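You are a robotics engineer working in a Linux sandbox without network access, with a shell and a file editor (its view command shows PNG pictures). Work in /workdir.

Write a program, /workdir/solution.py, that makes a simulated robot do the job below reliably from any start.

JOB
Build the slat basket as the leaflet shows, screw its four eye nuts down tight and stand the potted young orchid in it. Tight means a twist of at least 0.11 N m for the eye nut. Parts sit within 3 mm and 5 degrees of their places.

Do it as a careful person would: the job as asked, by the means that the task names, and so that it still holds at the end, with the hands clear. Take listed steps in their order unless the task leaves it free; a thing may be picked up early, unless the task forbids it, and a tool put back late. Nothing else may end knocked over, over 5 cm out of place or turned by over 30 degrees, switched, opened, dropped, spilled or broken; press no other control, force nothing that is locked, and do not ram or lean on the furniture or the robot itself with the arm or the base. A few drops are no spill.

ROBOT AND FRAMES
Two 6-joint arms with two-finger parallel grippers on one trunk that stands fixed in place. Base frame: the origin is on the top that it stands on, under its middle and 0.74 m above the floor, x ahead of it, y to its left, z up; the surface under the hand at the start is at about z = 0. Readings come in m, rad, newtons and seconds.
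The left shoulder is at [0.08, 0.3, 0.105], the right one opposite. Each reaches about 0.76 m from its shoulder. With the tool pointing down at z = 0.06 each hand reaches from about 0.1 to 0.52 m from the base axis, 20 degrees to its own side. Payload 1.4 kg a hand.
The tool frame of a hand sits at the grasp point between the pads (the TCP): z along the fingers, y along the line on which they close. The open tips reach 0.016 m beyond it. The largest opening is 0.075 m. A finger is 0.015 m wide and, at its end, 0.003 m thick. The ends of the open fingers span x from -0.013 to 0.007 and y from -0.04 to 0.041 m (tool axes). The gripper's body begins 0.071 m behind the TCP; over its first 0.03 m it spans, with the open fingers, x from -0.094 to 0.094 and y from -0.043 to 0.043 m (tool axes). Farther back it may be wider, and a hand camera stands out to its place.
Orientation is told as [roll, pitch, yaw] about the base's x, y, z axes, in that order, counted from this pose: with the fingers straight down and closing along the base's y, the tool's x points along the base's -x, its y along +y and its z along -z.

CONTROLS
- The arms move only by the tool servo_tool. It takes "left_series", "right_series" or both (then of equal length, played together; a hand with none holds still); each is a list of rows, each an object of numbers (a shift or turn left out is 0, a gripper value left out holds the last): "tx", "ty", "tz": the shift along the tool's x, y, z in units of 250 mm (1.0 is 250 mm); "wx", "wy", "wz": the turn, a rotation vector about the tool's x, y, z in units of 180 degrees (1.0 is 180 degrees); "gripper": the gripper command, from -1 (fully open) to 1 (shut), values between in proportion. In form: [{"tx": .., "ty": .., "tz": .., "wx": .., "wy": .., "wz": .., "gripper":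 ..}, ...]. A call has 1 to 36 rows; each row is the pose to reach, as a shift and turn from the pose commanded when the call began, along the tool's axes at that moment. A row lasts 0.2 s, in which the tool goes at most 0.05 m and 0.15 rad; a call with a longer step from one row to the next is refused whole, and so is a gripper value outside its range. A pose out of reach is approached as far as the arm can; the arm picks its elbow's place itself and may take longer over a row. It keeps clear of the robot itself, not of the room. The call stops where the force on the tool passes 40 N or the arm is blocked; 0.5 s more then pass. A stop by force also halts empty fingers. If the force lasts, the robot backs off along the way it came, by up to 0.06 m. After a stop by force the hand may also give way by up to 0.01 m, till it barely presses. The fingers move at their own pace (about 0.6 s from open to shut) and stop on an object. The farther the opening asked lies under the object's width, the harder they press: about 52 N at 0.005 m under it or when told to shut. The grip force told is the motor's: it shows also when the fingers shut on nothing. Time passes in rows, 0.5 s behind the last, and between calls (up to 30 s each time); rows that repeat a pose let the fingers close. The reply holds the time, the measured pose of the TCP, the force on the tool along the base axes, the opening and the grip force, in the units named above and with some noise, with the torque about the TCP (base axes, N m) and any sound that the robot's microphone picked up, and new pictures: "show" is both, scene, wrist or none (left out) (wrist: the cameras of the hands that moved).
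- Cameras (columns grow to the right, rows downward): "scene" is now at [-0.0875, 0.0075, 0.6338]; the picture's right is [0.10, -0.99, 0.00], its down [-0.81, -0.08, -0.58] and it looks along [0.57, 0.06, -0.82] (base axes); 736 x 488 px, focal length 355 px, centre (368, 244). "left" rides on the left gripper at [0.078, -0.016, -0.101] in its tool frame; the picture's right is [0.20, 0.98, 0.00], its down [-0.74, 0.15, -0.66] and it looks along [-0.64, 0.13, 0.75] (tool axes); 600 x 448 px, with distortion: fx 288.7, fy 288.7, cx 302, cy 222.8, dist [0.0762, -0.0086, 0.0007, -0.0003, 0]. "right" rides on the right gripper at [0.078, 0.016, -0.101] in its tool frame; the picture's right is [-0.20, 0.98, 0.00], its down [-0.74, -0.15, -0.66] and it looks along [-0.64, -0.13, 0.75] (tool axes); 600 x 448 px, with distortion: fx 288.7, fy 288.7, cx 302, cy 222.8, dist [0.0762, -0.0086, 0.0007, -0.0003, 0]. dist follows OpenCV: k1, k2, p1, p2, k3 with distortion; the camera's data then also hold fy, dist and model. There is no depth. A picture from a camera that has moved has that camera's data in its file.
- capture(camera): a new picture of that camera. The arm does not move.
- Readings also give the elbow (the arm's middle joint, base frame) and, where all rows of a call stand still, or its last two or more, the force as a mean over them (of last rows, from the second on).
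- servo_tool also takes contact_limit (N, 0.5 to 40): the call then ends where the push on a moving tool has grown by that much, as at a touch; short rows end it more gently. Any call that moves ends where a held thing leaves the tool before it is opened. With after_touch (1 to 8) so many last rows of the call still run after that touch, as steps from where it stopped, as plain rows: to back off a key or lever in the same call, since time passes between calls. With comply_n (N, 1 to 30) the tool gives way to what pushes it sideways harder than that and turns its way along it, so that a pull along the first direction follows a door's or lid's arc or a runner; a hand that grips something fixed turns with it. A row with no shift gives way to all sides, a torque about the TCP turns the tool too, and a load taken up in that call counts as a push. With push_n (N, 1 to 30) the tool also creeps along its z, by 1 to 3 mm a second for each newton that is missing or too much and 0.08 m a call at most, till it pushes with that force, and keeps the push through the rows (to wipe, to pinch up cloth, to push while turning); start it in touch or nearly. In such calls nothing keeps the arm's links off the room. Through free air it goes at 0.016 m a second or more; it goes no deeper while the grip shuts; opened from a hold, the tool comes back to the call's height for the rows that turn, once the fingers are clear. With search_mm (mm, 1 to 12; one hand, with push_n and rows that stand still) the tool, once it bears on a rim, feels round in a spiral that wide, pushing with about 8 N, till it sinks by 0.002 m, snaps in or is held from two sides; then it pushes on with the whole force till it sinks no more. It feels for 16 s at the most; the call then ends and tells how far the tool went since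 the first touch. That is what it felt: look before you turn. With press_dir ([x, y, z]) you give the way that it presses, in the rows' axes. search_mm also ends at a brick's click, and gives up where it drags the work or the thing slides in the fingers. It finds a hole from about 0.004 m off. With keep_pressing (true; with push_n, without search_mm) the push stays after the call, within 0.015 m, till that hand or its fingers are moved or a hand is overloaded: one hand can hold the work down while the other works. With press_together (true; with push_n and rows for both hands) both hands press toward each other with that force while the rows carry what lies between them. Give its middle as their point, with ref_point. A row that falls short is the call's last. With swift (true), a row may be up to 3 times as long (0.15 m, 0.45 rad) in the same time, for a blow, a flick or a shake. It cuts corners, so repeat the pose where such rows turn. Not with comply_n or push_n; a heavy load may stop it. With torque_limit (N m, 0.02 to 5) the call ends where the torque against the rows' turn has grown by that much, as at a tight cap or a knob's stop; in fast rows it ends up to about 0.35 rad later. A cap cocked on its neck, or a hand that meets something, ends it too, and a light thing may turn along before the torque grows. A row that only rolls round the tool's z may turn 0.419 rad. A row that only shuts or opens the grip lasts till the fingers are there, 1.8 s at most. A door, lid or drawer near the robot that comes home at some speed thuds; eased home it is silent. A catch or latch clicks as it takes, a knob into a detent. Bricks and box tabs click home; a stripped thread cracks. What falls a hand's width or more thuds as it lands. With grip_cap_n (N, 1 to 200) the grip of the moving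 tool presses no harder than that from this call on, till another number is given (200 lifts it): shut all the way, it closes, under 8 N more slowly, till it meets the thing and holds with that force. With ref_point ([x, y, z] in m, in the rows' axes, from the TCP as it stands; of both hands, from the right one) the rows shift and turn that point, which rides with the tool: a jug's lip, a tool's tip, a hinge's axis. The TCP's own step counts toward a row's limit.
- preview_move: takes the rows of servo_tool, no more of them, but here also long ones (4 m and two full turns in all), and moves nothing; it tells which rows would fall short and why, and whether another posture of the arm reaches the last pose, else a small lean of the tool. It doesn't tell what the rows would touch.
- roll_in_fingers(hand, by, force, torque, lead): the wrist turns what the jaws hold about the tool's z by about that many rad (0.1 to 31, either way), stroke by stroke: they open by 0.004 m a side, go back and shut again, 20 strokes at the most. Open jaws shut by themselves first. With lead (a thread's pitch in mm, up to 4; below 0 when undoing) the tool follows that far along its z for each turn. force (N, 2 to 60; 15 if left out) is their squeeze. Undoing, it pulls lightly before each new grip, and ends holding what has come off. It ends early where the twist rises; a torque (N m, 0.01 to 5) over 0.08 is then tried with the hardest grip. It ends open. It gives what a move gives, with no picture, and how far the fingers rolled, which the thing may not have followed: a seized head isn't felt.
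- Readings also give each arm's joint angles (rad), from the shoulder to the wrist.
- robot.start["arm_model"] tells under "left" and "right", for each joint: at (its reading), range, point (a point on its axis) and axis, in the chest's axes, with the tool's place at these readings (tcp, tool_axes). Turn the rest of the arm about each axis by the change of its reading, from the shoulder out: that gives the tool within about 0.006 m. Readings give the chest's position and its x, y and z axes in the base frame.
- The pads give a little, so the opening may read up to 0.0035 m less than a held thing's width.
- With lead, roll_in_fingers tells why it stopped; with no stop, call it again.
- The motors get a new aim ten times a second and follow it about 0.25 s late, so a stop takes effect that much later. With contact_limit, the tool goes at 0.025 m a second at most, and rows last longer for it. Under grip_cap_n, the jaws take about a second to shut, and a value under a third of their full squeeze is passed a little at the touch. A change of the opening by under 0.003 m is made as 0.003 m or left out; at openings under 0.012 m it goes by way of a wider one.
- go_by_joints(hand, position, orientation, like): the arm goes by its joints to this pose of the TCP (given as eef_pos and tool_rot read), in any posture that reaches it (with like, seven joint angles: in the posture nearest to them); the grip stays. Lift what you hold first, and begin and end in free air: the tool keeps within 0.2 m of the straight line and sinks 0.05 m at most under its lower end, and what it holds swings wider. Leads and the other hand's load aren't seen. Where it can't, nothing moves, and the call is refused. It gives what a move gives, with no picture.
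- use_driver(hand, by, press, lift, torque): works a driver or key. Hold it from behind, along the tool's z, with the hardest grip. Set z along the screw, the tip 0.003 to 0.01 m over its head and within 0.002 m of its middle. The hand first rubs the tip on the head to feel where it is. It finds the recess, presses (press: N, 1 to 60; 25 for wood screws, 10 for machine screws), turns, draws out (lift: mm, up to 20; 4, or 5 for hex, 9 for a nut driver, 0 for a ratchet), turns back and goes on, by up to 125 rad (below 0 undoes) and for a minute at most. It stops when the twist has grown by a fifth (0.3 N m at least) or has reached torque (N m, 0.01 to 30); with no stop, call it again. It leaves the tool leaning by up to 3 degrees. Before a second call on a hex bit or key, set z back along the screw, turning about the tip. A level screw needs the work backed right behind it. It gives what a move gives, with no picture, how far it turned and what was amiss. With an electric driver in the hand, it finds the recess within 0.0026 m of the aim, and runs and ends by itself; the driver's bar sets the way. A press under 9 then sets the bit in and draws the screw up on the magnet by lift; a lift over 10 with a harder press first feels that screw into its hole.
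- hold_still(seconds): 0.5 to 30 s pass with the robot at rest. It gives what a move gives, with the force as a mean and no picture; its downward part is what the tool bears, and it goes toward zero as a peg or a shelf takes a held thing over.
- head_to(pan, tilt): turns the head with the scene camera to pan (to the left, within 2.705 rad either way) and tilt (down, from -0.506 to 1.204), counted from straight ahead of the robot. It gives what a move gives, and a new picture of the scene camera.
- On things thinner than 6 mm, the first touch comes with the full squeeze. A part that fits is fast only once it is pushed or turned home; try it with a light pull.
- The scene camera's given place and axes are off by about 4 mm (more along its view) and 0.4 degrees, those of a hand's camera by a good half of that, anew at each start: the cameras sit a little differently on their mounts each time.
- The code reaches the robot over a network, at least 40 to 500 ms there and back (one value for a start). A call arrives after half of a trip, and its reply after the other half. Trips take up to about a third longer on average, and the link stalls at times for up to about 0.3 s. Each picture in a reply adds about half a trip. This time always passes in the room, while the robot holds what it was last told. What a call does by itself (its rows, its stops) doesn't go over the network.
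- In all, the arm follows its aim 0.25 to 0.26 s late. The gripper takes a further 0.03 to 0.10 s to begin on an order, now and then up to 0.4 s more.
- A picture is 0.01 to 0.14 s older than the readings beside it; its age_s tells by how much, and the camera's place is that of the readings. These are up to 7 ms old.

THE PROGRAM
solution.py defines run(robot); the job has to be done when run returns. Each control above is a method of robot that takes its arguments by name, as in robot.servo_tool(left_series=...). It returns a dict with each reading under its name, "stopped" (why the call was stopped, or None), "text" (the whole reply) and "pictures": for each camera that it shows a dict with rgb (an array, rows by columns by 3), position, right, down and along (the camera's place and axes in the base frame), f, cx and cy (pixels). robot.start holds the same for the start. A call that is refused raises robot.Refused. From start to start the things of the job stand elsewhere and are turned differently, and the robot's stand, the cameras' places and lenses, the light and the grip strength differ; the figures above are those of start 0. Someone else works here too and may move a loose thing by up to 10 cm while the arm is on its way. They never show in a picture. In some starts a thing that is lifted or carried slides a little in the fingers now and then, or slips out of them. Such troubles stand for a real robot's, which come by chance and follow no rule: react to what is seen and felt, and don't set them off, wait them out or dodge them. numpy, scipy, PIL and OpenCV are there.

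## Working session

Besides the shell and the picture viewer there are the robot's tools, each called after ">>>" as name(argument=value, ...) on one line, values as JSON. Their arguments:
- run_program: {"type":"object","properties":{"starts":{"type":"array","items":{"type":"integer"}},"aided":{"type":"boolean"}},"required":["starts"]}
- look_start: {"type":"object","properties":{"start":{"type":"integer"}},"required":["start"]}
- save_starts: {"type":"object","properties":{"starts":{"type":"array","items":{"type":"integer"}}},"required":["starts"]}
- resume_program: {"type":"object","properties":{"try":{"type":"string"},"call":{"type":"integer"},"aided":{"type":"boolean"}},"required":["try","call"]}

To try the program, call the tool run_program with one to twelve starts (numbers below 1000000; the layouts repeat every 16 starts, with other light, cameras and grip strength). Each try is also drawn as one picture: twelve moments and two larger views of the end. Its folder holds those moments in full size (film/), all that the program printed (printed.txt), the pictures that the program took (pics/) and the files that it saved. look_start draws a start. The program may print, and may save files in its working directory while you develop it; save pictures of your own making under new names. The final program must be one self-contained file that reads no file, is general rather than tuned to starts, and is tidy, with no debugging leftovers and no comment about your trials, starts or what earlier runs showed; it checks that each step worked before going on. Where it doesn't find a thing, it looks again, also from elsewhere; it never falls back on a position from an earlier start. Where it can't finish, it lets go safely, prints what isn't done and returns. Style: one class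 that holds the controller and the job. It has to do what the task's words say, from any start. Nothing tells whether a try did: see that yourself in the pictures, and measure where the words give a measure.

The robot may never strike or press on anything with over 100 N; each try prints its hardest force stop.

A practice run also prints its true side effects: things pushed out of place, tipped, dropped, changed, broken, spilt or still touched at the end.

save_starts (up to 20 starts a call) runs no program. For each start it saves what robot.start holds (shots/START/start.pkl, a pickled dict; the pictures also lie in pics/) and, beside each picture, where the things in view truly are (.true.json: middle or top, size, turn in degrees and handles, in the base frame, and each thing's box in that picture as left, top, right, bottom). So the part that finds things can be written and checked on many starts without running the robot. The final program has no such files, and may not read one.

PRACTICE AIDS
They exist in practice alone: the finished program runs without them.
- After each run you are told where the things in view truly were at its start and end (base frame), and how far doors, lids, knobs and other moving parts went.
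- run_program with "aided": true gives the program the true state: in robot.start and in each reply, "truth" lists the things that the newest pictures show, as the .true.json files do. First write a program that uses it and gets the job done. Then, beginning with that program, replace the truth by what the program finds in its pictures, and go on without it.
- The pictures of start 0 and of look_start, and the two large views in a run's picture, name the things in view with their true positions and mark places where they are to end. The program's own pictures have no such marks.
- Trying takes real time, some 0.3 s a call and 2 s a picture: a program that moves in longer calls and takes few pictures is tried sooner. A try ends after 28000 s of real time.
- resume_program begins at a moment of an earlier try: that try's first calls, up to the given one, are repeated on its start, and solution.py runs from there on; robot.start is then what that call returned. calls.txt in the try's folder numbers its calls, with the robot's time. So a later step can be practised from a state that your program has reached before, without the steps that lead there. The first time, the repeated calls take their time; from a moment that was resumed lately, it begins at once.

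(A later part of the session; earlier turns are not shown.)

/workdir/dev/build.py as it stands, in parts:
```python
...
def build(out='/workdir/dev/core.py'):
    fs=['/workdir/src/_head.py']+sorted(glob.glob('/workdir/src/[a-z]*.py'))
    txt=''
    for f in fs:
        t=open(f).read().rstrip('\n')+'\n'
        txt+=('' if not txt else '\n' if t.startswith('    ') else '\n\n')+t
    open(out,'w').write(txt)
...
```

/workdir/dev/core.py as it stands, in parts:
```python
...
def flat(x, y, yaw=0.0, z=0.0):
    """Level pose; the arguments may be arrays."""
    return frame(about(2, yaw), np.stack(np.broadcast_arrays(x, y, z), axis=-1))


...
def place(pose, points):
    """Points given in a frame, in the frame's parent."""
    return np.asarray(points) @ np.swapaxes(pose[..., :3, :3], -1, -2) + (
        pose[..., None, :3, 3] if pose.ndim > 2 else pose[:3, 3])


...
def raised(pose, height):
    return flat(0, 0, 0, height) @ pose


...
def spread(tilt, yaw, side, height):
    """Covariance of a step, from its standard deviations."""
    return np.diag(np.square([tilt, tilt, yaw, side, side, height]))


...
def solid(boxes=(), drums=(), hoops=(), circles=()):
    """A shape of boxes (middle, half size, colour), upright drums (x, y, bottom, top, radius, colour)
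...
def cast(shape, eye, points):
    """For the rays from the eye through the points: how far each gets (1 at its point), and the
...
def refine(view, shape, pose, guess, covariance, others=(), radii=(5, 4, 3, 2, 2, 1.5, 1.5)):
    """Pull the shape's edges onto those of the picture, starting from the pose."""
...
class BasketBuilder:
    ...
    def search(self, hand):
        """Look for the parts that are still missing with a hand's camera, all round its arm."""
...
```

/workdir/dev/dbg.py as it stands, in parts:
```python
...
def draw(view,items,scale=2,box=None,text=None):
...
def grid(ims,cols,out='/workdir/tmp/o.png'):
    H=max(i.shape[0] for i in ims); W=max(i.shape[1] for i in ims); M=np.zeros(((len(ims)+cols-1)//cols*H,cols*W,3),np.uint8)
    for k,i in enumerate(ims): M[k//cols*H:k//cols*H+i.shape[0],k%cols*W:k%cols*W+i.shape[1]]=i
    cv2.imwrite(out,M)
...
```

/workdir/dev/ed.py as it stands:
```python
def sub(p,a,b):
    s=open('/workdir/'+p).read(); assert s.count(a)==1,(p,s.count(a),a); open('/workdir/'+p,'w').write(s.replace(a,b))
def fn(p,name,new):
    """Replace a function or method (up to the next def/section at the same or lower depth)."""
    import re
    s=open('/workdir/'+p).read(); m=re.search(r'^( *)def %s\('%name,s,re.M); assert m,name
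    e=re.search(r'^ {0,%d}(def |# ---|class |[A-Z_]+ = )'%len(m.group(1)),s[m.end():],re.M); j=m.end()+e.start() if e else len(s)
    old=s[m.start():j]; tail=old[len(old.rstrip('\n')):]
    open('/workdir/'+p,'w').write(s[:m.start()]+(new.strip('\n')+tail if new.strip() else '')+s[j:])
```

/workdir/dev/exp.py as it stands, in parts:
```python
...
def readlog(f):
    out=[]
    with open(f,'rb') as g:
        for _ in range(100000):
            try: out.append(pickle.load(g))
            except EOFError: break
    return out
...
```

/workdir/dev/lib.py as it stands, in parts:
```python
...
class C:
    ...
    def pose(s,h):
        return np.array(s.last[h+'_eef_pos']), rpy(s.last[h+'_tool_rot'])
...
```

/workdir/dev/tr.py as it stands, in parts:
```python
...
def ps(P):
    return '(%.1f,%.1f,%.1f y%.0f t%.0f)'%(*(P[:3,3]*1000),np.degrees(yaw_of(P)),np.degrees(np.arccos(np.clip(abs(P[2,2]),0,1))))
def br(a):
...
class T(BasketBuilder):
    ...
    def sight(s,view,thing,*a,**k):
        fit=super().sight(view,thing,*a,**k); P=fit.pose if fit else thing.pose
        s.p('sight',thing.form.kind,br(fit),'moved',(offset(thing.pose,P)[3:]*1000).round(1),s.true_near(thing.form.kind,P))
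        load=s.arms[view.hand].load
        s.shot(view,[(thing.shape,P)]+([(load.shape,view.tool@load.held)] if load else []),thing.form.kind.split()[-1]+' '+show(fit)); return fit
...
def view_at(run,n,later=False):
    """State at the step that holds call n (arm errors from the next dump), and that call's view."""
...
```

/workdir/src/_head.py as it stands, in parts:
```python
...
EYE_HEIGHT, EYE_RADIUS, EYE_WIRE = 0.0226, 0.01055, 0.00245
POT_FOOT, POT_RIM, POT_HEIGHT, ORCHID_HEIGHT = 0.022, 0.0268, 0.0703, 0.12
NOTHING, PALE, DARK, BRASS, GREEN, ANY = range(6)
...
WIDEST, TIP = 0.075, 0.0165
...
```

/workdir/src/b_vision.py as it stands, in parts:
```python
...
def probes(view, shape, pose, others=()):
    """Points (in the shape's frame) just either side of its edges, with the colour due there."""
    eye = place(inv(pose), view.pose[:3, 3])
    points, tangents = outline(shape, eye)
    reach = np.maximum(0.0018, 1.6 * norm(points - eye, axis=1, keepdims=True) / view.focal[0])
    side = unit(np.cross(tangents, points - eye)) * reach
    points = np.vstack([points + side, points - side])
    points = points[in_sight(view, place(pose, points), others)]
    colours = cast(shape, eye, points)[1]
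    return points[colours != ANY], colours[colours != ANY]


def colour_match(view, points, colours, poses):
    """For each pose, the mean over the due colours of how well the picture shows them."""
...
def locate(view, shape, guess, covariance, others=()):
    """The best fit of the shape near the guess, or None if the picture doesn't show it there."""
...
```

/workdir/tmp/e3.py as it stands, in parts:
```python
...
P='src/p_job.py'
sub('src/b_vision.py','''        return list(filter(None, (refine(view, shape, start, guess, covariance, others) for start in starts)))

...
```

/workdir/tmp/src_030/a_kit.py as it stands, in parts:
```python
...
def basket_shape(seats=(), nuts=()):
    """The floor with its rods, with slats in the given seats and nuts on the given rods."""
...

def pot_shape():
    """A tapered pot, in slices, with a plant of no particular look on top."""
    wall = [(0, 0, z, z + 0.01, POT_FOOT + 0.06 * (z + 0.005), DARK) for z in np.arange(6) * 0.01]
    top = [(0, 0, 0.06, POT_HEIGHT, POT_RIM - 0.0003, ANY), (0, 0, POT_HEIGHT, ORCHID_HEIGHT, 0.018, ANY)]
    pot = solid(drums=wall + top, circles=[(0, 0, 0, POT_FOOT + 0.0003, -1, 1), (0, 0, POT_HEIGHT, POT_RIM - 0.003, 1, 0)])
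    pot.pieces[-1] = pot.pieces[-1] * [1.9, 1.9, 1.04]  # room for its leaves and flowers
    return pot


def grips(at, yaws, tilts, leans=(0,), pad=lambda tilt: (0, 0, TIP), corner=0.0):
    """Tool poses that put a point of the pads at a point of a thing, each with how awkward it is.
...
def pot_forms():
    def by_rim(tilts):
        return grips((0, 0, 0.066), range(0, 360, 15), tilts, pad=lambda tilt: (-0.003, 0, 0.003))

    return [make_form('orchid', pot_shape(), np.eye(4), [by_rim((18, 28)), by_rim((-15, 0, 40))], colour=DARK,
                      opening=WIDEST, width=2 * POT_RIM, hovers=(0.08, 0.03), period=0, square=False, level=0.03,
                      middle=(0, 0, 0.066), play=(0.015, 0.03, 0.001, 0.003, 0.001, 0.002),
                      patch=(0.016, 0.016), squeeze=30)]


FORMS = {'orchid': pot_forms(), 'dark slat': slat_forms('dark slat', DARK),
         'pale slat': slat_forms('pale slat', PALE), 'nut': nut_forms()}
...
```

View /workdir/tmp/o.png

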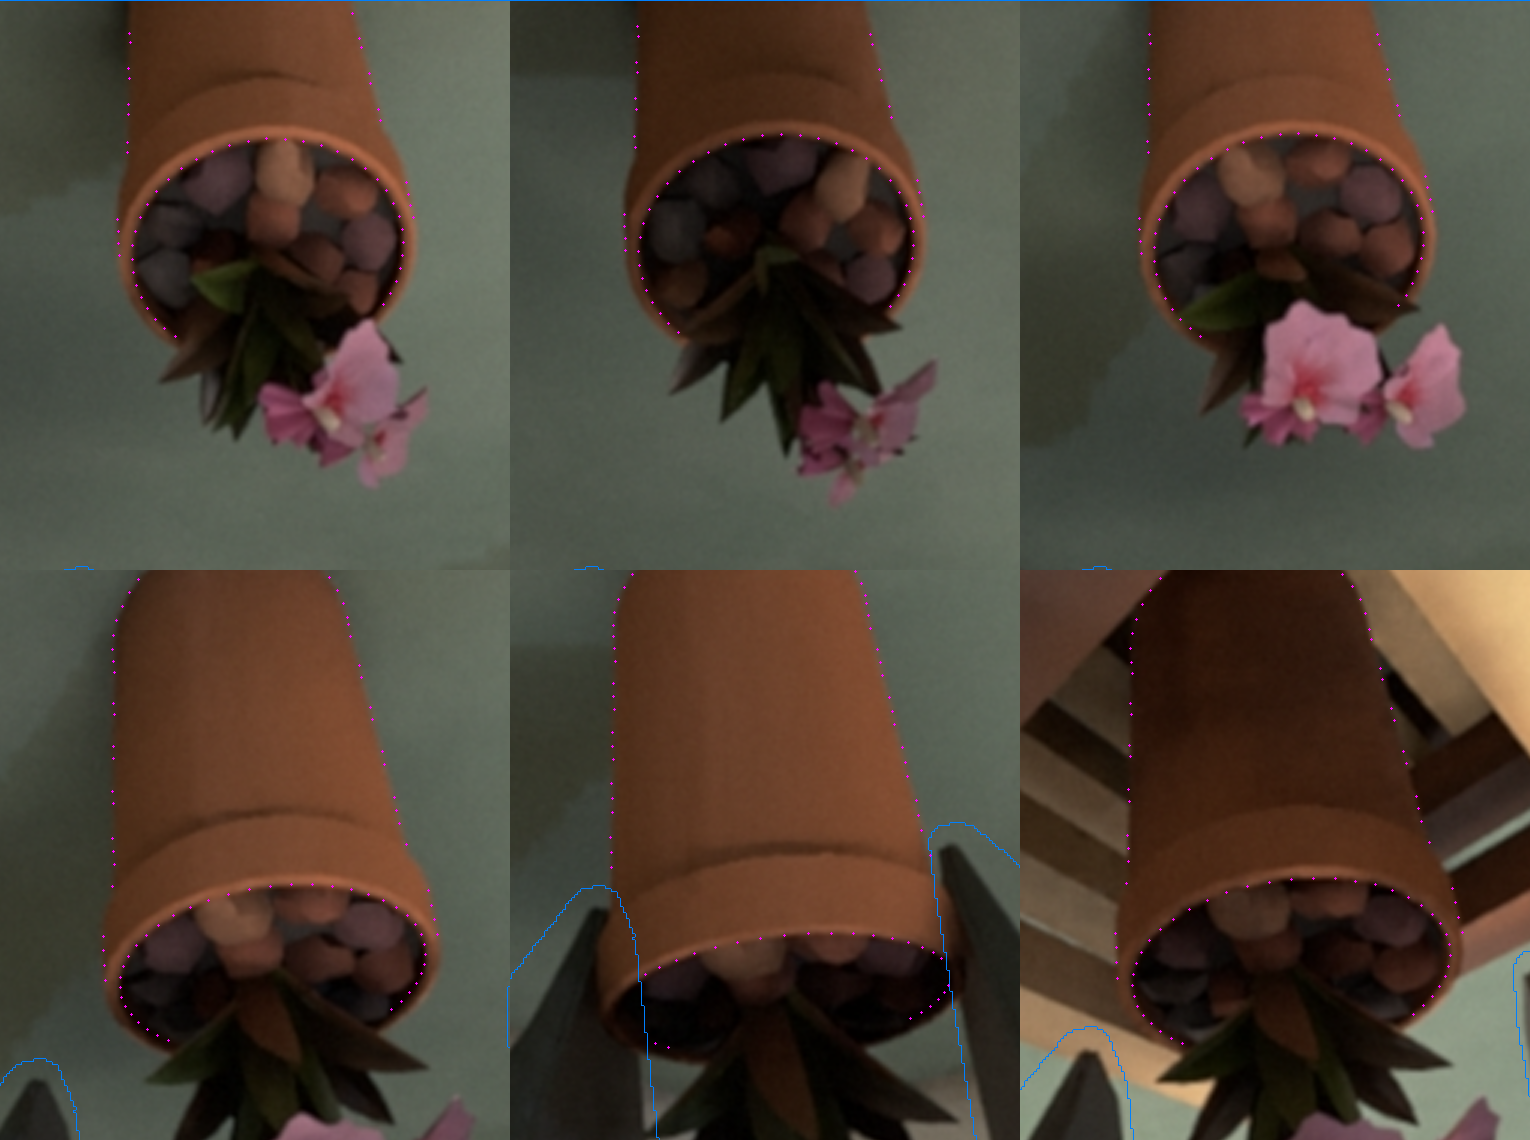

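```bash
cd /workdir/dev; cat > ../tmp/mv.py <<'E'
import sys,glob; sys.path.insert(0,'/workdir/dev')
from exp import readlog
import numpy as np
for d in sorted(glob.glob('/workdir/runs/*')):
    if len(sys.argv)>1 and d.split('/')[-1][:3]<sys.argv[1]: continue
    try: L=readlog(d+'/log.pkl')
    except Exception as e: continue
    known={}; tips=[]; out=[]
    try:
      for e in L:
        r=e[3]; tips.append((e[0],np.array(r['left_eef_pos']),np.array(r['right_eef_pos'])))
        for t in r.get('truth') or []:
            if t['name'] not in('slat basket floor','potted young orchid','dark slat','pale slat','eye nut'): continue
            c=np.array(t['centre']); K=known.setdefault(t['name'],[])
            if any(np.linalg.norm(c-k)<0.012 for k in K): continue
            K.append(c)
            near=min(min(np.linalg.norm(c-a),np.linalg.norm(c-b)) for n,a,b in tips[-6:])
            if e[0]>4 and near>0.045: out.append((e[0],t['name'][:10],c.tolist(),round(near,3)))
    except Exception as ex: continue
    print(d.split('/')[-1],len(L),out[:5])
E
python3 ../tmp/mv.py | cut -c1-330; ls ../runs | wc -l; grep -il "moved\|someone" ../runs/*/printed.txt | head
```

```text
005_start9 59 []
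006_start9 10 []
009_start9 53 []
010_start9 17 [(54, 'slat baske', [0.318, 0.16, 0.049], np.float64(0.263)), (54, 'dark slat', [0.222, 0.396, 0.008], np.float64(0.115)), (54, 'dark slat', [0.222, 0.302, 0.008], np.float64(0.146)), (54, 'pale slat', [0.266, 0.157, 0.053], np.float64(0.25)), (54, 'pale slat', [0.163, 0.153, 0.008], np.float64(0.272))]
011_start9 8 [(54, 'slat baske', [0.318, 0.16, 0.049], np.float64(0.208)), (54, 'dark slat', [0.222, 0.396, 0.008], np.float64(0.379)), (54, 'dark slat', [0.222, 0.302, 0.008], np.float64(0.293)), (54, 'pale slat', [0.266, 0.157, 0.053], np.float64(0.17)), (54, 'pale slat', [0.163, 0.153, 0.008], np.float64(0.166))]
013_start9 68 [(54, 'slat baske', [0.318, 0.16, 0.049], np.float64(0.187)), (54, 'dark slat', [0.222, 0.396, 0.008], np.float64(0.15)), (54, 'dark slat', [0.222, 0.302, 0.008], np.float64(0.116)), (54, 'pale slat', [0.266, 0.157, 0.053], np.float64(0.166)), (54, 'pale slat', [0.163, 0.153, 0.008], np.float64(0.195))]
014_start9 21 [(122, 'slat baske', [0.318, 0.161, 0.049], np.float64(0.217)), (122, 'dark slat', [0.22, 0.415, 0.008], np.float64(0.405)), (122, 'dark slat', [0.225, 0.307, 0.008], np.float64(0.308)), (122, 'pale slat', [0.266, 0.158, 0.053], np.float64(0.182)), (122, 'pale slat', [0.368, 0.163, 0.098], np.float64(0.24))]
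015_start9 27 [(54, 'slat baske', [0.318, 0.16, 0.049], np.float64(0.208)), (54, 'dark slat', [0.222, 0.396, 0.008], np.float64(0.379)), (54, 'dark slat', [0.222, 0.302, 0.008], np.float64(0.293)), (54, 'pale slat', [0.266, 0.157, 0.053], np.float64(0.171)), (54, 'pale slat', [0.163, 0.153, 0.008], np.float64(0.166))]
016_start9 76 []
017_start9 9 [(54, 'slat baske', [0.318, 0.16, 0.049], np.float64(0.208)), (54, 'dark slat', [0.222, 0.396, 0.008], np.float64(0.379)), (54, 'dark slat', [0.222, 0.302, 0.008], np.float64(0.293)), (54, 'pale slat', [0.266, 0.157, 0.053], np.float64(0.171)), (54, 'pale slat', [0.163, 0.153, 0.008], np.float64(0.166))]
018_start9 42 [(54, 'slat baske', [0.318, 0.16, 0.049], np.float64(0.208)), (54, 'dark slat', [0.222, 0.396, 0.008], np.float64(0.379)), (54, 'dark slat', [0.222, 0.302, 0.008], np.float64(0.293)), (54, 'pale slat', [0.266, 0.157, 0.053], np.float64(0.17)), (54, 'pale slat', [0.163, 0.153, 0.008], np.float64(0.166))]
019_start9 24 [(95, 'slat baske', [0.318, 0.158, 0.049], np.float64(0.1)), (95, 'dark slat', [0.222, 0.396, 0.008], np.float64(0.219)), (95, 'dark slat', [0.222, 0.302, 0.008], np.float64(0.148)), (95, 'pale slat', [0.266, 0.156, 0.053], np.float64(0.082)), (95, 'pale slat', [0.163, 0.153, 0.008], np.float64(0.157))]
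020_start9 79 [(54, 'slat baske', [0.318, 0.16, 0.049], np.float64(0.187)), (54, 'dark slat', [0.222, 0.396, 0.008], np.float64(0.151)), (54, 'dark slat', [0.222, 0.302, 0.008], np.float64(0.116)), (54, 'pale slat', [0.266, 0.157, 0.053], np.float64(0.166)), (54, 'pale slat', [0.163, 0.153, 0.008], np.float64(0.195))]
021_start9 73 [(54, 'slat baske', [0.318, 0.16, 0.049], np.float64(0.187)), (54, 'dark slat', [0.222, 0.396, 0.008], np.float64(0.15)), (54, 'dark slat', [0.222, 0.302, 0.008], np.float64(0.115)), (54, 'pale slat', [0.266, 0.157, 0.053], np.float64(0.166)), (54, 'pale slat', [0.163, 0.153, 0.008], np.float64(0.195))]
022_start9 120 [(54, 'slat baske', [0.318, 0.16, 0.049], np.float64(0.187)), (54, 'dark slat', [0.222, 0.396, 0.008], np.float64(0.151)), (54, 'dark slat', [0.222, 0.302, 0.008], np.float64(0.116)), (54, 'pale slat', [0.266, 0.157, 0.053], np.float64(0.166)), (54, 'pale slat', [0.163, 0.153, 0.008], np.float64(0.195))]
023_start9 108 [(54, 'slat baske', [0.318, 0.16, 0.049], np.float64(0.187)), (54, 'dark slat', [0.222, 0.396, 0.008], np.float64(0.151)), (54, 'dark slat', [0.222, 0.302, 0.008], np.float64(0.116)), (54, 'pale slat', [0.266, 0.157, 0.053], np.float64(0.166)), (54, 'pale slat', [0.163, 0.153, 0.008], np.float64(0.195))]
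024_start9 135 [(54, 'slat baske', [0.318, 0.16, 0.049], np.float64(0.188)), (54, 'dark slat', [0.222, 0.396, 0.008], np.float64(0.15)), (54, 'dark slat', [0.222, 0.302, 0.008], np.float64(0.116)), (54, 'pale slat', [0.266, 0.157, 0.053], np.float64(0.167)), (54, 'pale slat', [0.163, 0.153, 0.008], np.float64(0.196))]
025_start0 5 []
025_start1 5 []
025_start2 5 []
025_start3 5 []
025_start4 5 []
025_start5 5 []
025_start6 5 []
025_start7 5 []
026_start10 5 []
026_start11 5 []
026_start12 5 []
026_start13 5 []
026_start14 5 []
026_start15 5 []
026_start8 5 []
026_start9 5 []
027_start16 3 []
027_start17 3 []
027_start18 3 []
027_start19 3 []
027_start20 3 []
027_start21 3 []
027_start22 3 []
027_start23 3 []
027_start24 3 []
027_start25 3 []
027_start26 3 []
027_start27 3 []
028_start17 1009 []
028_start18 811 []
028_start19 230 []
028_start20 9 []
030_start18 404 [(344, 'dark slat', [0.224, 0.003, 0.038], np.float64(0.138)), (344, 'pale slat', [0.271, -0.053, 0.053], np.float64(0.125)), (345, 'pale slat', [0.272, -0.054, 0.083], np.float64(0.114)), (396, 'slat baske', [0.218, -0.05, 0.049], np.float64(0.102)), (398, 'slat baske', [0.319, -0.263, 0.049], np.float64(0.101))
030_start19 348 [(176, 'eye nut', [0.223, -0.11, 0.008], np.float64(0.061)), (267, 'slat baske', [0.187, -0.006, 0.049], np.float64(0.101)), (267, 'dark slat', [0.187, 0.046, 0.038], np.float64(0.136)), (267, 'dark slat', [0.186, -0.057, 0.038], np.float64(0.104)), (267, 'dark slat', [0.186, -0.058, 0.068], np.float64(0.081))]
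030_start20 340 [(227, 'pale slat', [0.249, 0.008, 0.083], np.float64(0.119)), (302, 'pale slat', [0.148, 0.014, 0.083], np.float64(0.118)), (305, 'dark slat', [0.2, 0.066, 0.038], np.float64(0.094)), (314, 'dark slat', [0.199, -0.037, 0.038], np.float64(0.136)), (314, 'pale slat', [0.149, 0.016, 0.053], np.float64(0.128))]
030_start21 417 [(230, 'slat baske', [0.235, 0.01, 0.049], np.float64(0.099)), (234, 'pale slat', [0.273, -0.014, 0.053], np.float64(0.133)), (234, 'dark slat', [0.208, -0.047, 0.068], np.float64(0.128)), (234, 'dark slat', [0.208, -0.047, 0.038], np.float64(0.143)), (235, 'slat baske', [0.186, -0.009, 0.05], np.float64(0.104))]
031_start20 106 [(195, 'slat baske', [0.2, 0.003, 0.049], np.float64(0.546)), (195, 'dark slat', [0.2, -0.048, 0.038], np.float64(0.528)), (195, 'dark slat', [0.199, 0.055, 0.038], np.float64(0.533)), (195, 'pale slat', [0.252, 0.005, 0.053], np.float64(0.536)), (195, 'pale slat', [0.252, 0.003, 0.083], np.float64(0.511))]
032_start20 200 [(195, 'slat baske', [0.2, 0.003, 0.049], np.float64(0.546)), (195, 'dark slat', [0.2, -0.048, 0.038], np.float64(0.529)), (195, 'dark slat', [0.199, 0.055, 0.038], np.float64(0.533)), (195, 'pale slat', [0.252, 0.005, 0.053], np.float64(0.536)), (195, 'pale slat', [0.252, 0.003, 0.083], np.float64(0.511))]
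033_start20 26 [(195, 'slat baske', [0.2, 0.003, 0.049], np.float64(0.547)), (195, 'dark slat', [0.2, -0.048, 0.038], np.float64(0.529)), (195, 'dark slat', [0.199, 0.055, 0.038], np.float64(0.533)), (195, 'pale slat', [0.252, 0.005, 0.053], np.float64(0.537)), (195, 'pale slat', [0.252, 0.003, 0.083], np.float64(0.512))]
62
../runs/030_start18/printed.txt
```

```bash
cd /workdir; cat runs/030_start18/printed.txt | tail -12 | cut -c1-250; grep -h "not where it was seen" runs/028*/out.txt runs/030*/out.txt | cut -c1-120 | head -20; grep -H "sight .* moved" runs/028*/out.txt runs/030*/out.txt | python3 -c "
import sys,re
for l in sys.stdin:
    m=re.search(r'moved \[ *([-\d.]+) +([-\d.]+)',l)
    if m and max(abs(float(m.group(1))),abs(float(m.group(2))))>14 or ' None ' in l: print(l[5:190].rstrip())
" | head -40
```

```text
calls 404 sim 1013 real 1086 left {'orchid': 1, 'dark slat': 0, 'pale slat': 0, 'nut': 3}
136 thread_slat: the slat does not go onto the rods
192 thread_slat: the slat does not go onto the rods
397 screw: row 3 steps farther than a row can; nothing moved
398 lay: the arm was stopped on its way
399 lay: the arm was stopped on its way
400 lay: the arm was stopped on its way
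401 lay: the arm was stopped on its way
402 lay: the arm was stopped on its way
403 lay: the arm was stopped on its way
 154  400.8  !! Setback the pale slat is not where it was seen
Setback: the pale slat is not where it was seen.
 339  745.1    !! Setback the basket is not where it was seen
Setback: the basket is not where it was seen.
 347  781.7   !! Setback the nut is not where it was seen
Setback: the nut is not where it was seen.
 324  801.2   !! Setback the nut is not where it was seen
Setback: the nut is not where it was seen.
 327  814.5   !! Setback the nut is not where it was seen
Setback: the nut is not where it was seen.
 330  827.5   !! Setback the nut is not where it was seen
Setback: the nut is not where it was seen.
 333  842.7   !! Setback the nut is not where it was seen
Setback: the nut is not where it was seen.
 336  856.2   !! Setback the nut is not where it was seen
Setback: the nut is not where it was seen.
 339  868.9   !! Setback the nut is not where it was seen
Setback: the nut is not where it was seen.
 271  713.9    !! Setback the basket is not where it was seen
Setback: the basket is not where it was seen.
028_start17/out.txt:   4   25.9   sight floor n455 e0.81 c0.93 s6.7(182,-27,14 y164 t5) moved [-15.2 -27.2  13.9] TRUE d(-6.9,-19.8) z49.0 yaw163 tilt0
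028_start17/out.txt:  22   81.7   sight dark slat n55 e0.84 c0.86 s13.3(575,339,-0 y18 t1) moved [-21.2   5.1  -8. ] TRUE d(-0.4,14.7) z8.0 yaw17 tilt0
028_start17/out.txt:  40  122.9   sight dark slat n81 e0.70 c0.98 s7.1(233,350,5 y172 t0) moved [-14.1   4.7  -2. ] TRUE d(-2.5,11.6) z8.0 yaw172 tilt0
028_start17/out.txt:  72  213.0   sight pale slat n64 e0.64 c0.98 s10.9(564,-277,5 y133 t0) moved [-21.4  -2.1  -3. ] TRUE d(-1.5,-5.1) z8.0 yaw-47 tilt0
028_start17/out.txt: 108  295.2   sight dark slat n58 e0.59 c0.98 s10.7(451,231,3 y94 t0) moved [-14.9  -0.8  -4.6] TRUE d(1.6,5.6) z8.0 yaw-86 tilt0
028_start17/out.txt: 124  331.8   sight pale slat None moved [0. 0. 0.] TRUE d(20.3,-20.9) z8.0 yaw-39 tilt0
028_start17/out.txt: 125  338.4   sight pale slat n64 e0.95 c0.91 s11.2(377,-149,4 y89 t0) moved [-20.5   0.7  -3.1] TRUE d(-5.4,-0.5) z8.0 yaw-91 tilt0
028_start17/out.txt: 138  367.4   sight pale slat n68 e0.91 c1.00 s3.8(191,-150,9 y-10 t0) moved [16.4 -0.1  1.7] TRUE d(9.1,1.8) z8.0 yaw170 tilt0
028_start17/out.txt: 154  400.8   sight pale slat None moved [0. 0. 0.] TRUE d(8.7,10.0) z8.0 yaw-39 tilt0
028_start17/out.txt: 157  418.5   sight pale slat n68 e0.57 c0.97 s11.2(463,-92,4 y141 t0) moved [-18.6  -3.5  -3.1] TRUE d(-0.5,-4.3) z8.0 yaw-39 tilt0
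028_start20/out.txt:   9   48.1   sight orchid None moved [0. 0. 0.] TRUE d(4.3,-1.2) z60.0 yaw-163 tilt0
030_start18/out.txt:  47  166.2   sight floor n413 e0.85 c0.91 s2.7(206,-51,7 y89 t4) moved [ -9.2 -21.4   7.5] TRUE d(-10.7,-11.1) z49.0 yaw90 tilt0
030_start19/out.txt:   4   35.9   sight floor n333 e0.81 c0.91 s2.1(436,72,-1 y44 t2) moved [ -0.9 -14.1  -0.8] TRUE d(5.2,-8.5) z49.0 yaw-138 tilt0
030_start19/out.txt: 180  425.9   sight nut None moved [0. 0. 0.] TRUE d(18.7,1.4) z6.0 yaw-114 tilt103
030_start19/out.txt: 339  745.1    sight floor None moved [0. 0. 0.] TRUE d(-0.8,8.6) z61.0 yaw114 tilt13
030_start19/out.txt: 347  781.7   sight nut None moved [0. 0. 0.] TRUE d(4.5,5.8) z6.0 yaw165 tilt103
030_start20/out.txt: 324  801.2   sight nut None moved [0. 0. 0.] TRUE d(74.9,20.8) z108.0 yaw-120 tilt0
030_start20/out.txt: 327  814.5   sight nut None moved [0. 0. 0.] TRUE d(74.9,20.8) z108.0 yaw-120 tilt0
030_start20/out.txt: 330  827.5   sight nut None moved [0. 0. 0.] TRUE d(78.5,11.9) z108.0 yaw-120 tilt0
030_start20/out.txt: 333  842.7   sight nut None moved [0. 0. 0.] TRUE d(74.9,20.8) z108.0 yaw-120 tilt0
030_start20/out.txt: 336  856.2   sight nut None moved [0. 0. 0.] TRUE d(74.9,20.8) z108.0 yaw-120 tilt0
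030_start20/out.txt: 339  868.9   sight nut None moved [0. 0. 0.] TRUE d(74.9,20.8) z108.0 yaw-120 tilt0
030_start21/out.txt:   4   36.8   sight floor n375 e0.81 c0.82 s0.9(167,36,6 y173 t2) moved [ 3.8 14.5  5.8] TRUE d(0.8,14.0) z49.0 yaw-6 tilt0
030_start21/out.txt: 271  713.9    sight floor None moved [0. 0. 0.] TRUE d(108.0,-17.7) z49.0 yaw178 tilt0
030_start21/out.txt: 383  974.3   sight nut None moved [0. 0. 0.] TRUE d(49.3,-29.8) z108.0 yaw-85 tilt0
030_start21/out.txt: 394 1023.5   sight nut None moved [0. 0. 0.] TRUE d(52.7,-28.6) z108.0 yaw-85 tilt0
030_start21/out.txt: 405 1072.0   sight nut None moved [0. 0. 0.] TRUE d(50.5,-32.0) z108.0 yaw-85 tilt0
030_start21/out.txt: 416 1120.1   sight nut None moved [0. 0. 0.] TRUE d(53.6,-29.8) z108.0 yaw-85 tilt0
```

```bash
cd /workdir/dev; cat > ../tmp/e1.py <<'E'
import sys; sys.path.insert(0,'/workdir/dev')
from ed import *
sub('src/_head.py','POT_FOOT, POT_RIM, POT_HEIGHT, ORCHID_HEIGHT = 0.022, 0.0268, 0.0703, 0.12','POT_FOOT, POT_MOUTH, POT_RIM, POT_HEIGHT, ORCHID_HEIGHT = 0.0218, 0.0249, 0.0272, 0.0705, 0.12')
fn('src/a_kit.py','pot_shape','''
def pot_shape():
    """A tapered pot, in slices, with a plant of no particular look on top."""
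    wall = [(0, 0, z, z + 0.006, POT_FOOT + 0.06 * (z + 0.003), DARK) for z in np.arange(10) * 0.006]
    top = [(0, 0, 0.06, POT_HEIGHT, POT_RIM, DARK), (0, 0, 0.06, POT_HEIGHT + 0.0001, POT_MOUTH, ANY),
           (0, 0, POT_HEIGHT, ORCHID_HEIGHT, 0.018, ANY)]
    pot = solid(drums=wall + top, circles=[(0, 0, 0, POT_FOOT + 0.0003, -1, 1), (0, 0, POT_HEIGHT, POT_MOUTH, 1, 0)])
    pot.pieces = [*pot.pieces[:-1:5], pot.pieces[-1] * [1.9, 1.9, 1.04]]  # with room for its leaves and flowers
    return pot
''')
sub('src/a_kit.py','opening=WIDEST, width=2 * POT_RIM,','opening=WIDEST, width=2 * POT_RIM - 0.001,')
sub('src/b_vision.py','''    colours = cast(shape, eye, points)[1]
    return points''','''    colours = cast(shape, eye, points)[1]
    for other, where in others:
        behind = cast(other, place(inv(where), view.pose[:3, 3]), place(inv(where) @ pose, points))[1]
        colours = np.where(colours == NOTHING, behind, colours)
    return points''')
E
python3 ../tmp/e1.py; python3 build.py; cat > ../tmp/pot3.py <<'E'
import sys; sys.path.insert(0,'/workdir/dev')
from tr import *
import itertools as it
s,v=view_at('033',219)
b=flat(0.1988,0.0002,np.radians(91)); pot=FORMS['orchid'][0]
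B=basket_shape(list(it.product(range(4),(-1,1))))
f=locate(v,B,b,spread(0.01,0.02,0.002,0.002),[(pot.shape,raised(b,.03))]); print(br(f))
g=locate(v,pot.shape,f.pose@flat(0,0,0,0.03),spread(0.004,0.001,0.003,0.0003),[(B,f.pose)]); print(br(g), ps(inv(f.pose)@g.pose))
ims=[draw(v,[(B,f.pose),(pot.shape,g.pose)],scale=1.5)]
for n,P in ((197,flat(.327,-.228)),(200,flat(.327,-.228)),(203,flat(.327,-.228)),(204,flat(.3277,-.2336))):
    s,v=view_at('033',n); t=SimpleNamespace(form=pot,shape=pot.shape,pose=P); s.parts=[]
    print(n,br(s.sight(v,t,0.009,0.1)))
grid(ims,1)
E
python3 ../tmp/pot3.py; grep -h "orchid" ../runs/033_start20/out.txt | grep -c .; W=170 ../tmp/lg 033 205 208 all; ls ../tmp/*.py | wc -l; ls ../tmp/ | grep -i -e surv -e scene -e find
```

```text
n278 e0.62 c0.83 s1.4(198.5,0.3,0.9 y91 t1)
n99 e0.59 c0.78 s26.2(198.7,-0.7,32.2 y91 t0) (-0.7,-0.4,31.3 y0 t1)
197 n63 e0.92 c0.80 s4.4(328.3,-232.2,-0.6 y0 t0)
200 n62 e0.94 c0.81 s1.8(327.6,-232.2,-0.9 y-0 t0)
203 n63 e0.92 c0.85 s6.7(328.4,-233.4,0.3 y0 t1)
204 n109 e0.83 c0.85 s16.3(326.9,-233.3,-0.0 y-0 t1)
27
 205  530.9    . R 2  (324.2,-230.9,80.5 y165 t28) F [-0.3, -0.5, 0.7] Tz -0.02 w 0.075 
 205  530.9    > lower right (324.4,-232.1,66.2 y165 t28) 0 0.1200 8
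 206  532.3     . R 3 {'contact_limit': 8} (324.2,-232.5,65.5 y165 t28) F [0.3, -0.2, 0.4] Tz -0.02 w 0.075 
 206  532.3    < lower -0.0007 cpu 0.0
 207  534.7    . R 3 {'grip_cap_n': 30} (324.5,-231.3,65.4 y165 t27) F [-0.2, 1.0, -0.5] Tz 0.02 w 0.0527 
 208  536.3   . R 4  (322.2,-232.5,98.4 y166 t27) F [0.7, 0.1, -1.7] Tz -0.04 w 0.0527 
 208  536.3   sight_load True [ 0.1  1.3 -0. ] [ 1.  -0.3 -0.7]
 208  536.3  < take True cpu 1.5
 208  536.3  > choose_way right orchid
 208  536.3  < choose_way [None (0.0,0.0,30.0 y-15 t0)] cpu 0.0
 208  536.3  > stand_orchid right None (0.0,0.0,30.0 y-15 t0)
31
surv20.pkl
surv21.pkl
```

View /workdir/tmp/o.png

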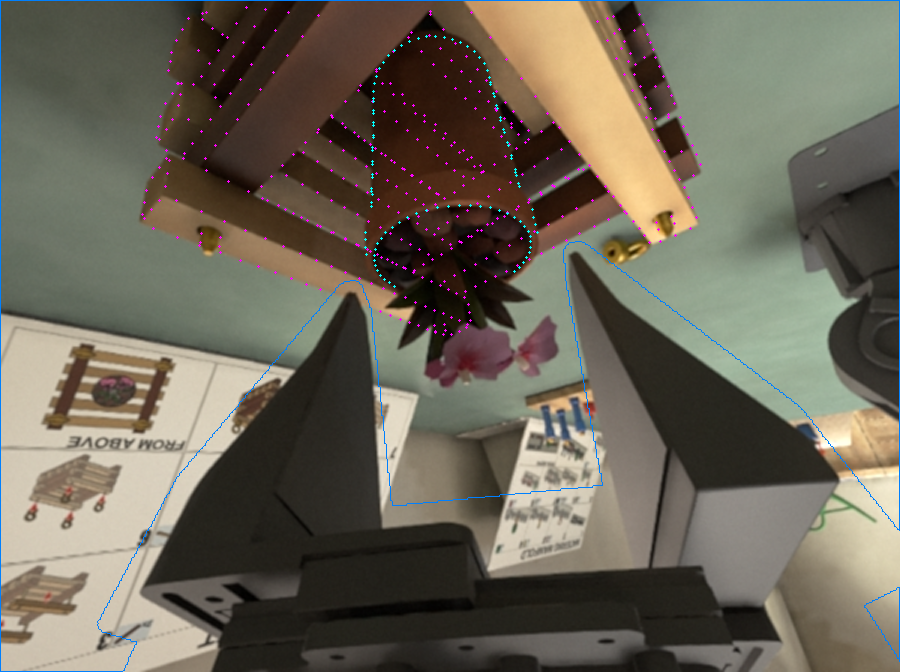

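```bash
cd /workdir/dev; cat > ../tmp/pot4.py <<'E'
import sys; sys.path.insert(0,'/workdir/dev')
from tr import *
import itertools as it
from scipy.optimize import minimize
def shape(p):
    foot,slope,inner,rim,H,fc=p
    wall = [(0, 0, z, z + 0.006, foot + slope * (z + 0.003), DARK) for z in np.arange(10) * 0.006]
    top = [(0, 0, 0.06, H, rim, DARK), (0,0,0.06,H+0.0001,inner,ANY),(0, 0, H, ORCHID_HEIGHT, 0.018, ANY)]
    return solid(drums=wall + top, circles=[(0, 0, 0, foot + fc, -1, 1), (0, 0, H, inner, 1, 0)])
V=[]
B=basket_shape(list(it.product(range(4),(-1,1))))
for n,P,d in ((197,flat(.3283,-.2322),0),(200,flat(.3276,-.2322),0),(203,flat(.3284,-.2334),0),(204,flat(.3269,-.2333),0),(208,flat(.324,-.234,0,.033),1),(219,None,2)):
    s,v=view_at('033',n)
    D=spread(0.006,0.01,0.006,0.001) if d==0 else spread(0.02,0.01,0.006,0.002)
    if d==2:
        f=locate(v,B,flat(0.1988,0.0002,np.radians(91)),spread(0.01,0.02,0.002,0.002),[(FORMS['orchid'][0].shape,flat(0.1988,0,0,.03))]); P=f.pose@flat(0,0,0,.03); D=spread(0.003,0.01,0.003,0.0004)
    V.append((v,P,D))
base=np.array([0.0218,0.06,0.0249,0.0272,0.0705,0.0003]); sc=np.array([0.0004,0.008,0.0004,0.0004,0.001,0.0002])
def ev(x,pr=False):
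    sh=shape(base+sc*x); fits=[refine(v,sh,P,P,D) for v,P,D in V]
    if pr: print((base+sc*x).round(5),[br(f) for f in fits])
    return sum(60*(1-f.edges)+f.surprise for f in fits)
rng=np.random.default_rng(0); m=np.zeros(6); sd=np.ones(6)
for k in range(10):
    X=m+sd*rng.normal(size=(40,6)); c=np.array([ev(x) for x in X]); E=X[np.argsort(c)[:8]]; m=E.mean(0); sd=0.6*sd+0.5*E.std(0); print(k,ev(m),(base+sc*m).round(5))
ev(m,True); ev(0*m,True)
E
time python3 ../tmp/pot4.py
```

```text
0 99.67979210407734 [0.0216 0.0624 0.0247 0.0271 0.0707 0.0004]
1 80.98464593584097 [0.0219 0.0595 0.0248 0.0271 0.071  0.0003]
2 68.41793376339928 [0.0219 0.0605 0.0248 0.027  0.0722 0.0003]
3 58.31517422111857 [0.0218 0.0574 0.0247 0.0269 0.0722 0.0003]
4 59.82582045477625 [0.0217 0.0565 0.0247 0.0269 0.0724 0.0004]
5 57.93358931526988 [0.0218 0.0548 0.0246 0.0268 0.0728 0.0003]
6 57.11299667843681 [0.0218 0.0535 0.0246 0.0269 0.0726 0.0001]
7 55.5777750267107 [ 0.0218  0.0531  0.0246  0.0269  0.0728 -0.    ]
8 53.48601125641049 [ 0.0219  0.0527  0.0246  0.0268  0.0729 -0.0002]
9 51.77049295428466 [ 0.0219  0.0537  0.0246  0.0269  0.0728 -0.0003]
[ 0.0219  0.0537  0.0246  0.0269  0.0728 -0.0003] ['n68 e0.99 c0.80 s6.5(327.3,-232.5,-1.6 y0 t1)', 'n67 e0.96 c0.80 s4.4(326.8,-232.8,-2.0 y0 t0)', 'n68 e0.93 c0.83 s7.1(327.5,-233.3,-0.7 y-0 t1)', 'n89 e0.96 c0.85 s9.5(327.3,-233.5,-1.4 y0 t1)', 'n78 e0.96 c0.86 s1.0(323.9,-234.0,32.7 y-0 t1)', 'n87 e0.90 c0.53 s4.0(198.0,-1.7,31.6 y91 t1)']
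[0.0218 0.06   0.0249 0.0272 0.0705 0.0003] ['n65 e0.94 c0.81 s3.8(328.2,-232.3,-0.5 y-0 t1)', 'n62 e0.95 c0.81 s1.9(327.5,-232.4,-0.8 y-0 t0)', 'n63 e0.90 c0.85 s5.3(328.4,-233.5,0.4 y-0 t1)', 'n108 e0.92 c0.85 s12.6(326.9,-233.3,-0.2 y-0 t1)', 'n100 e0.89 c0.86 s5.7(323.3,-233.7,32.9 y-0 t3)', 'n104 e0.70 c0.52 s26.3(198.7,-1.0,32.8 y91 t0)']
real	1m45.333s
user	1m44.044s
sys	0m1.257s
```

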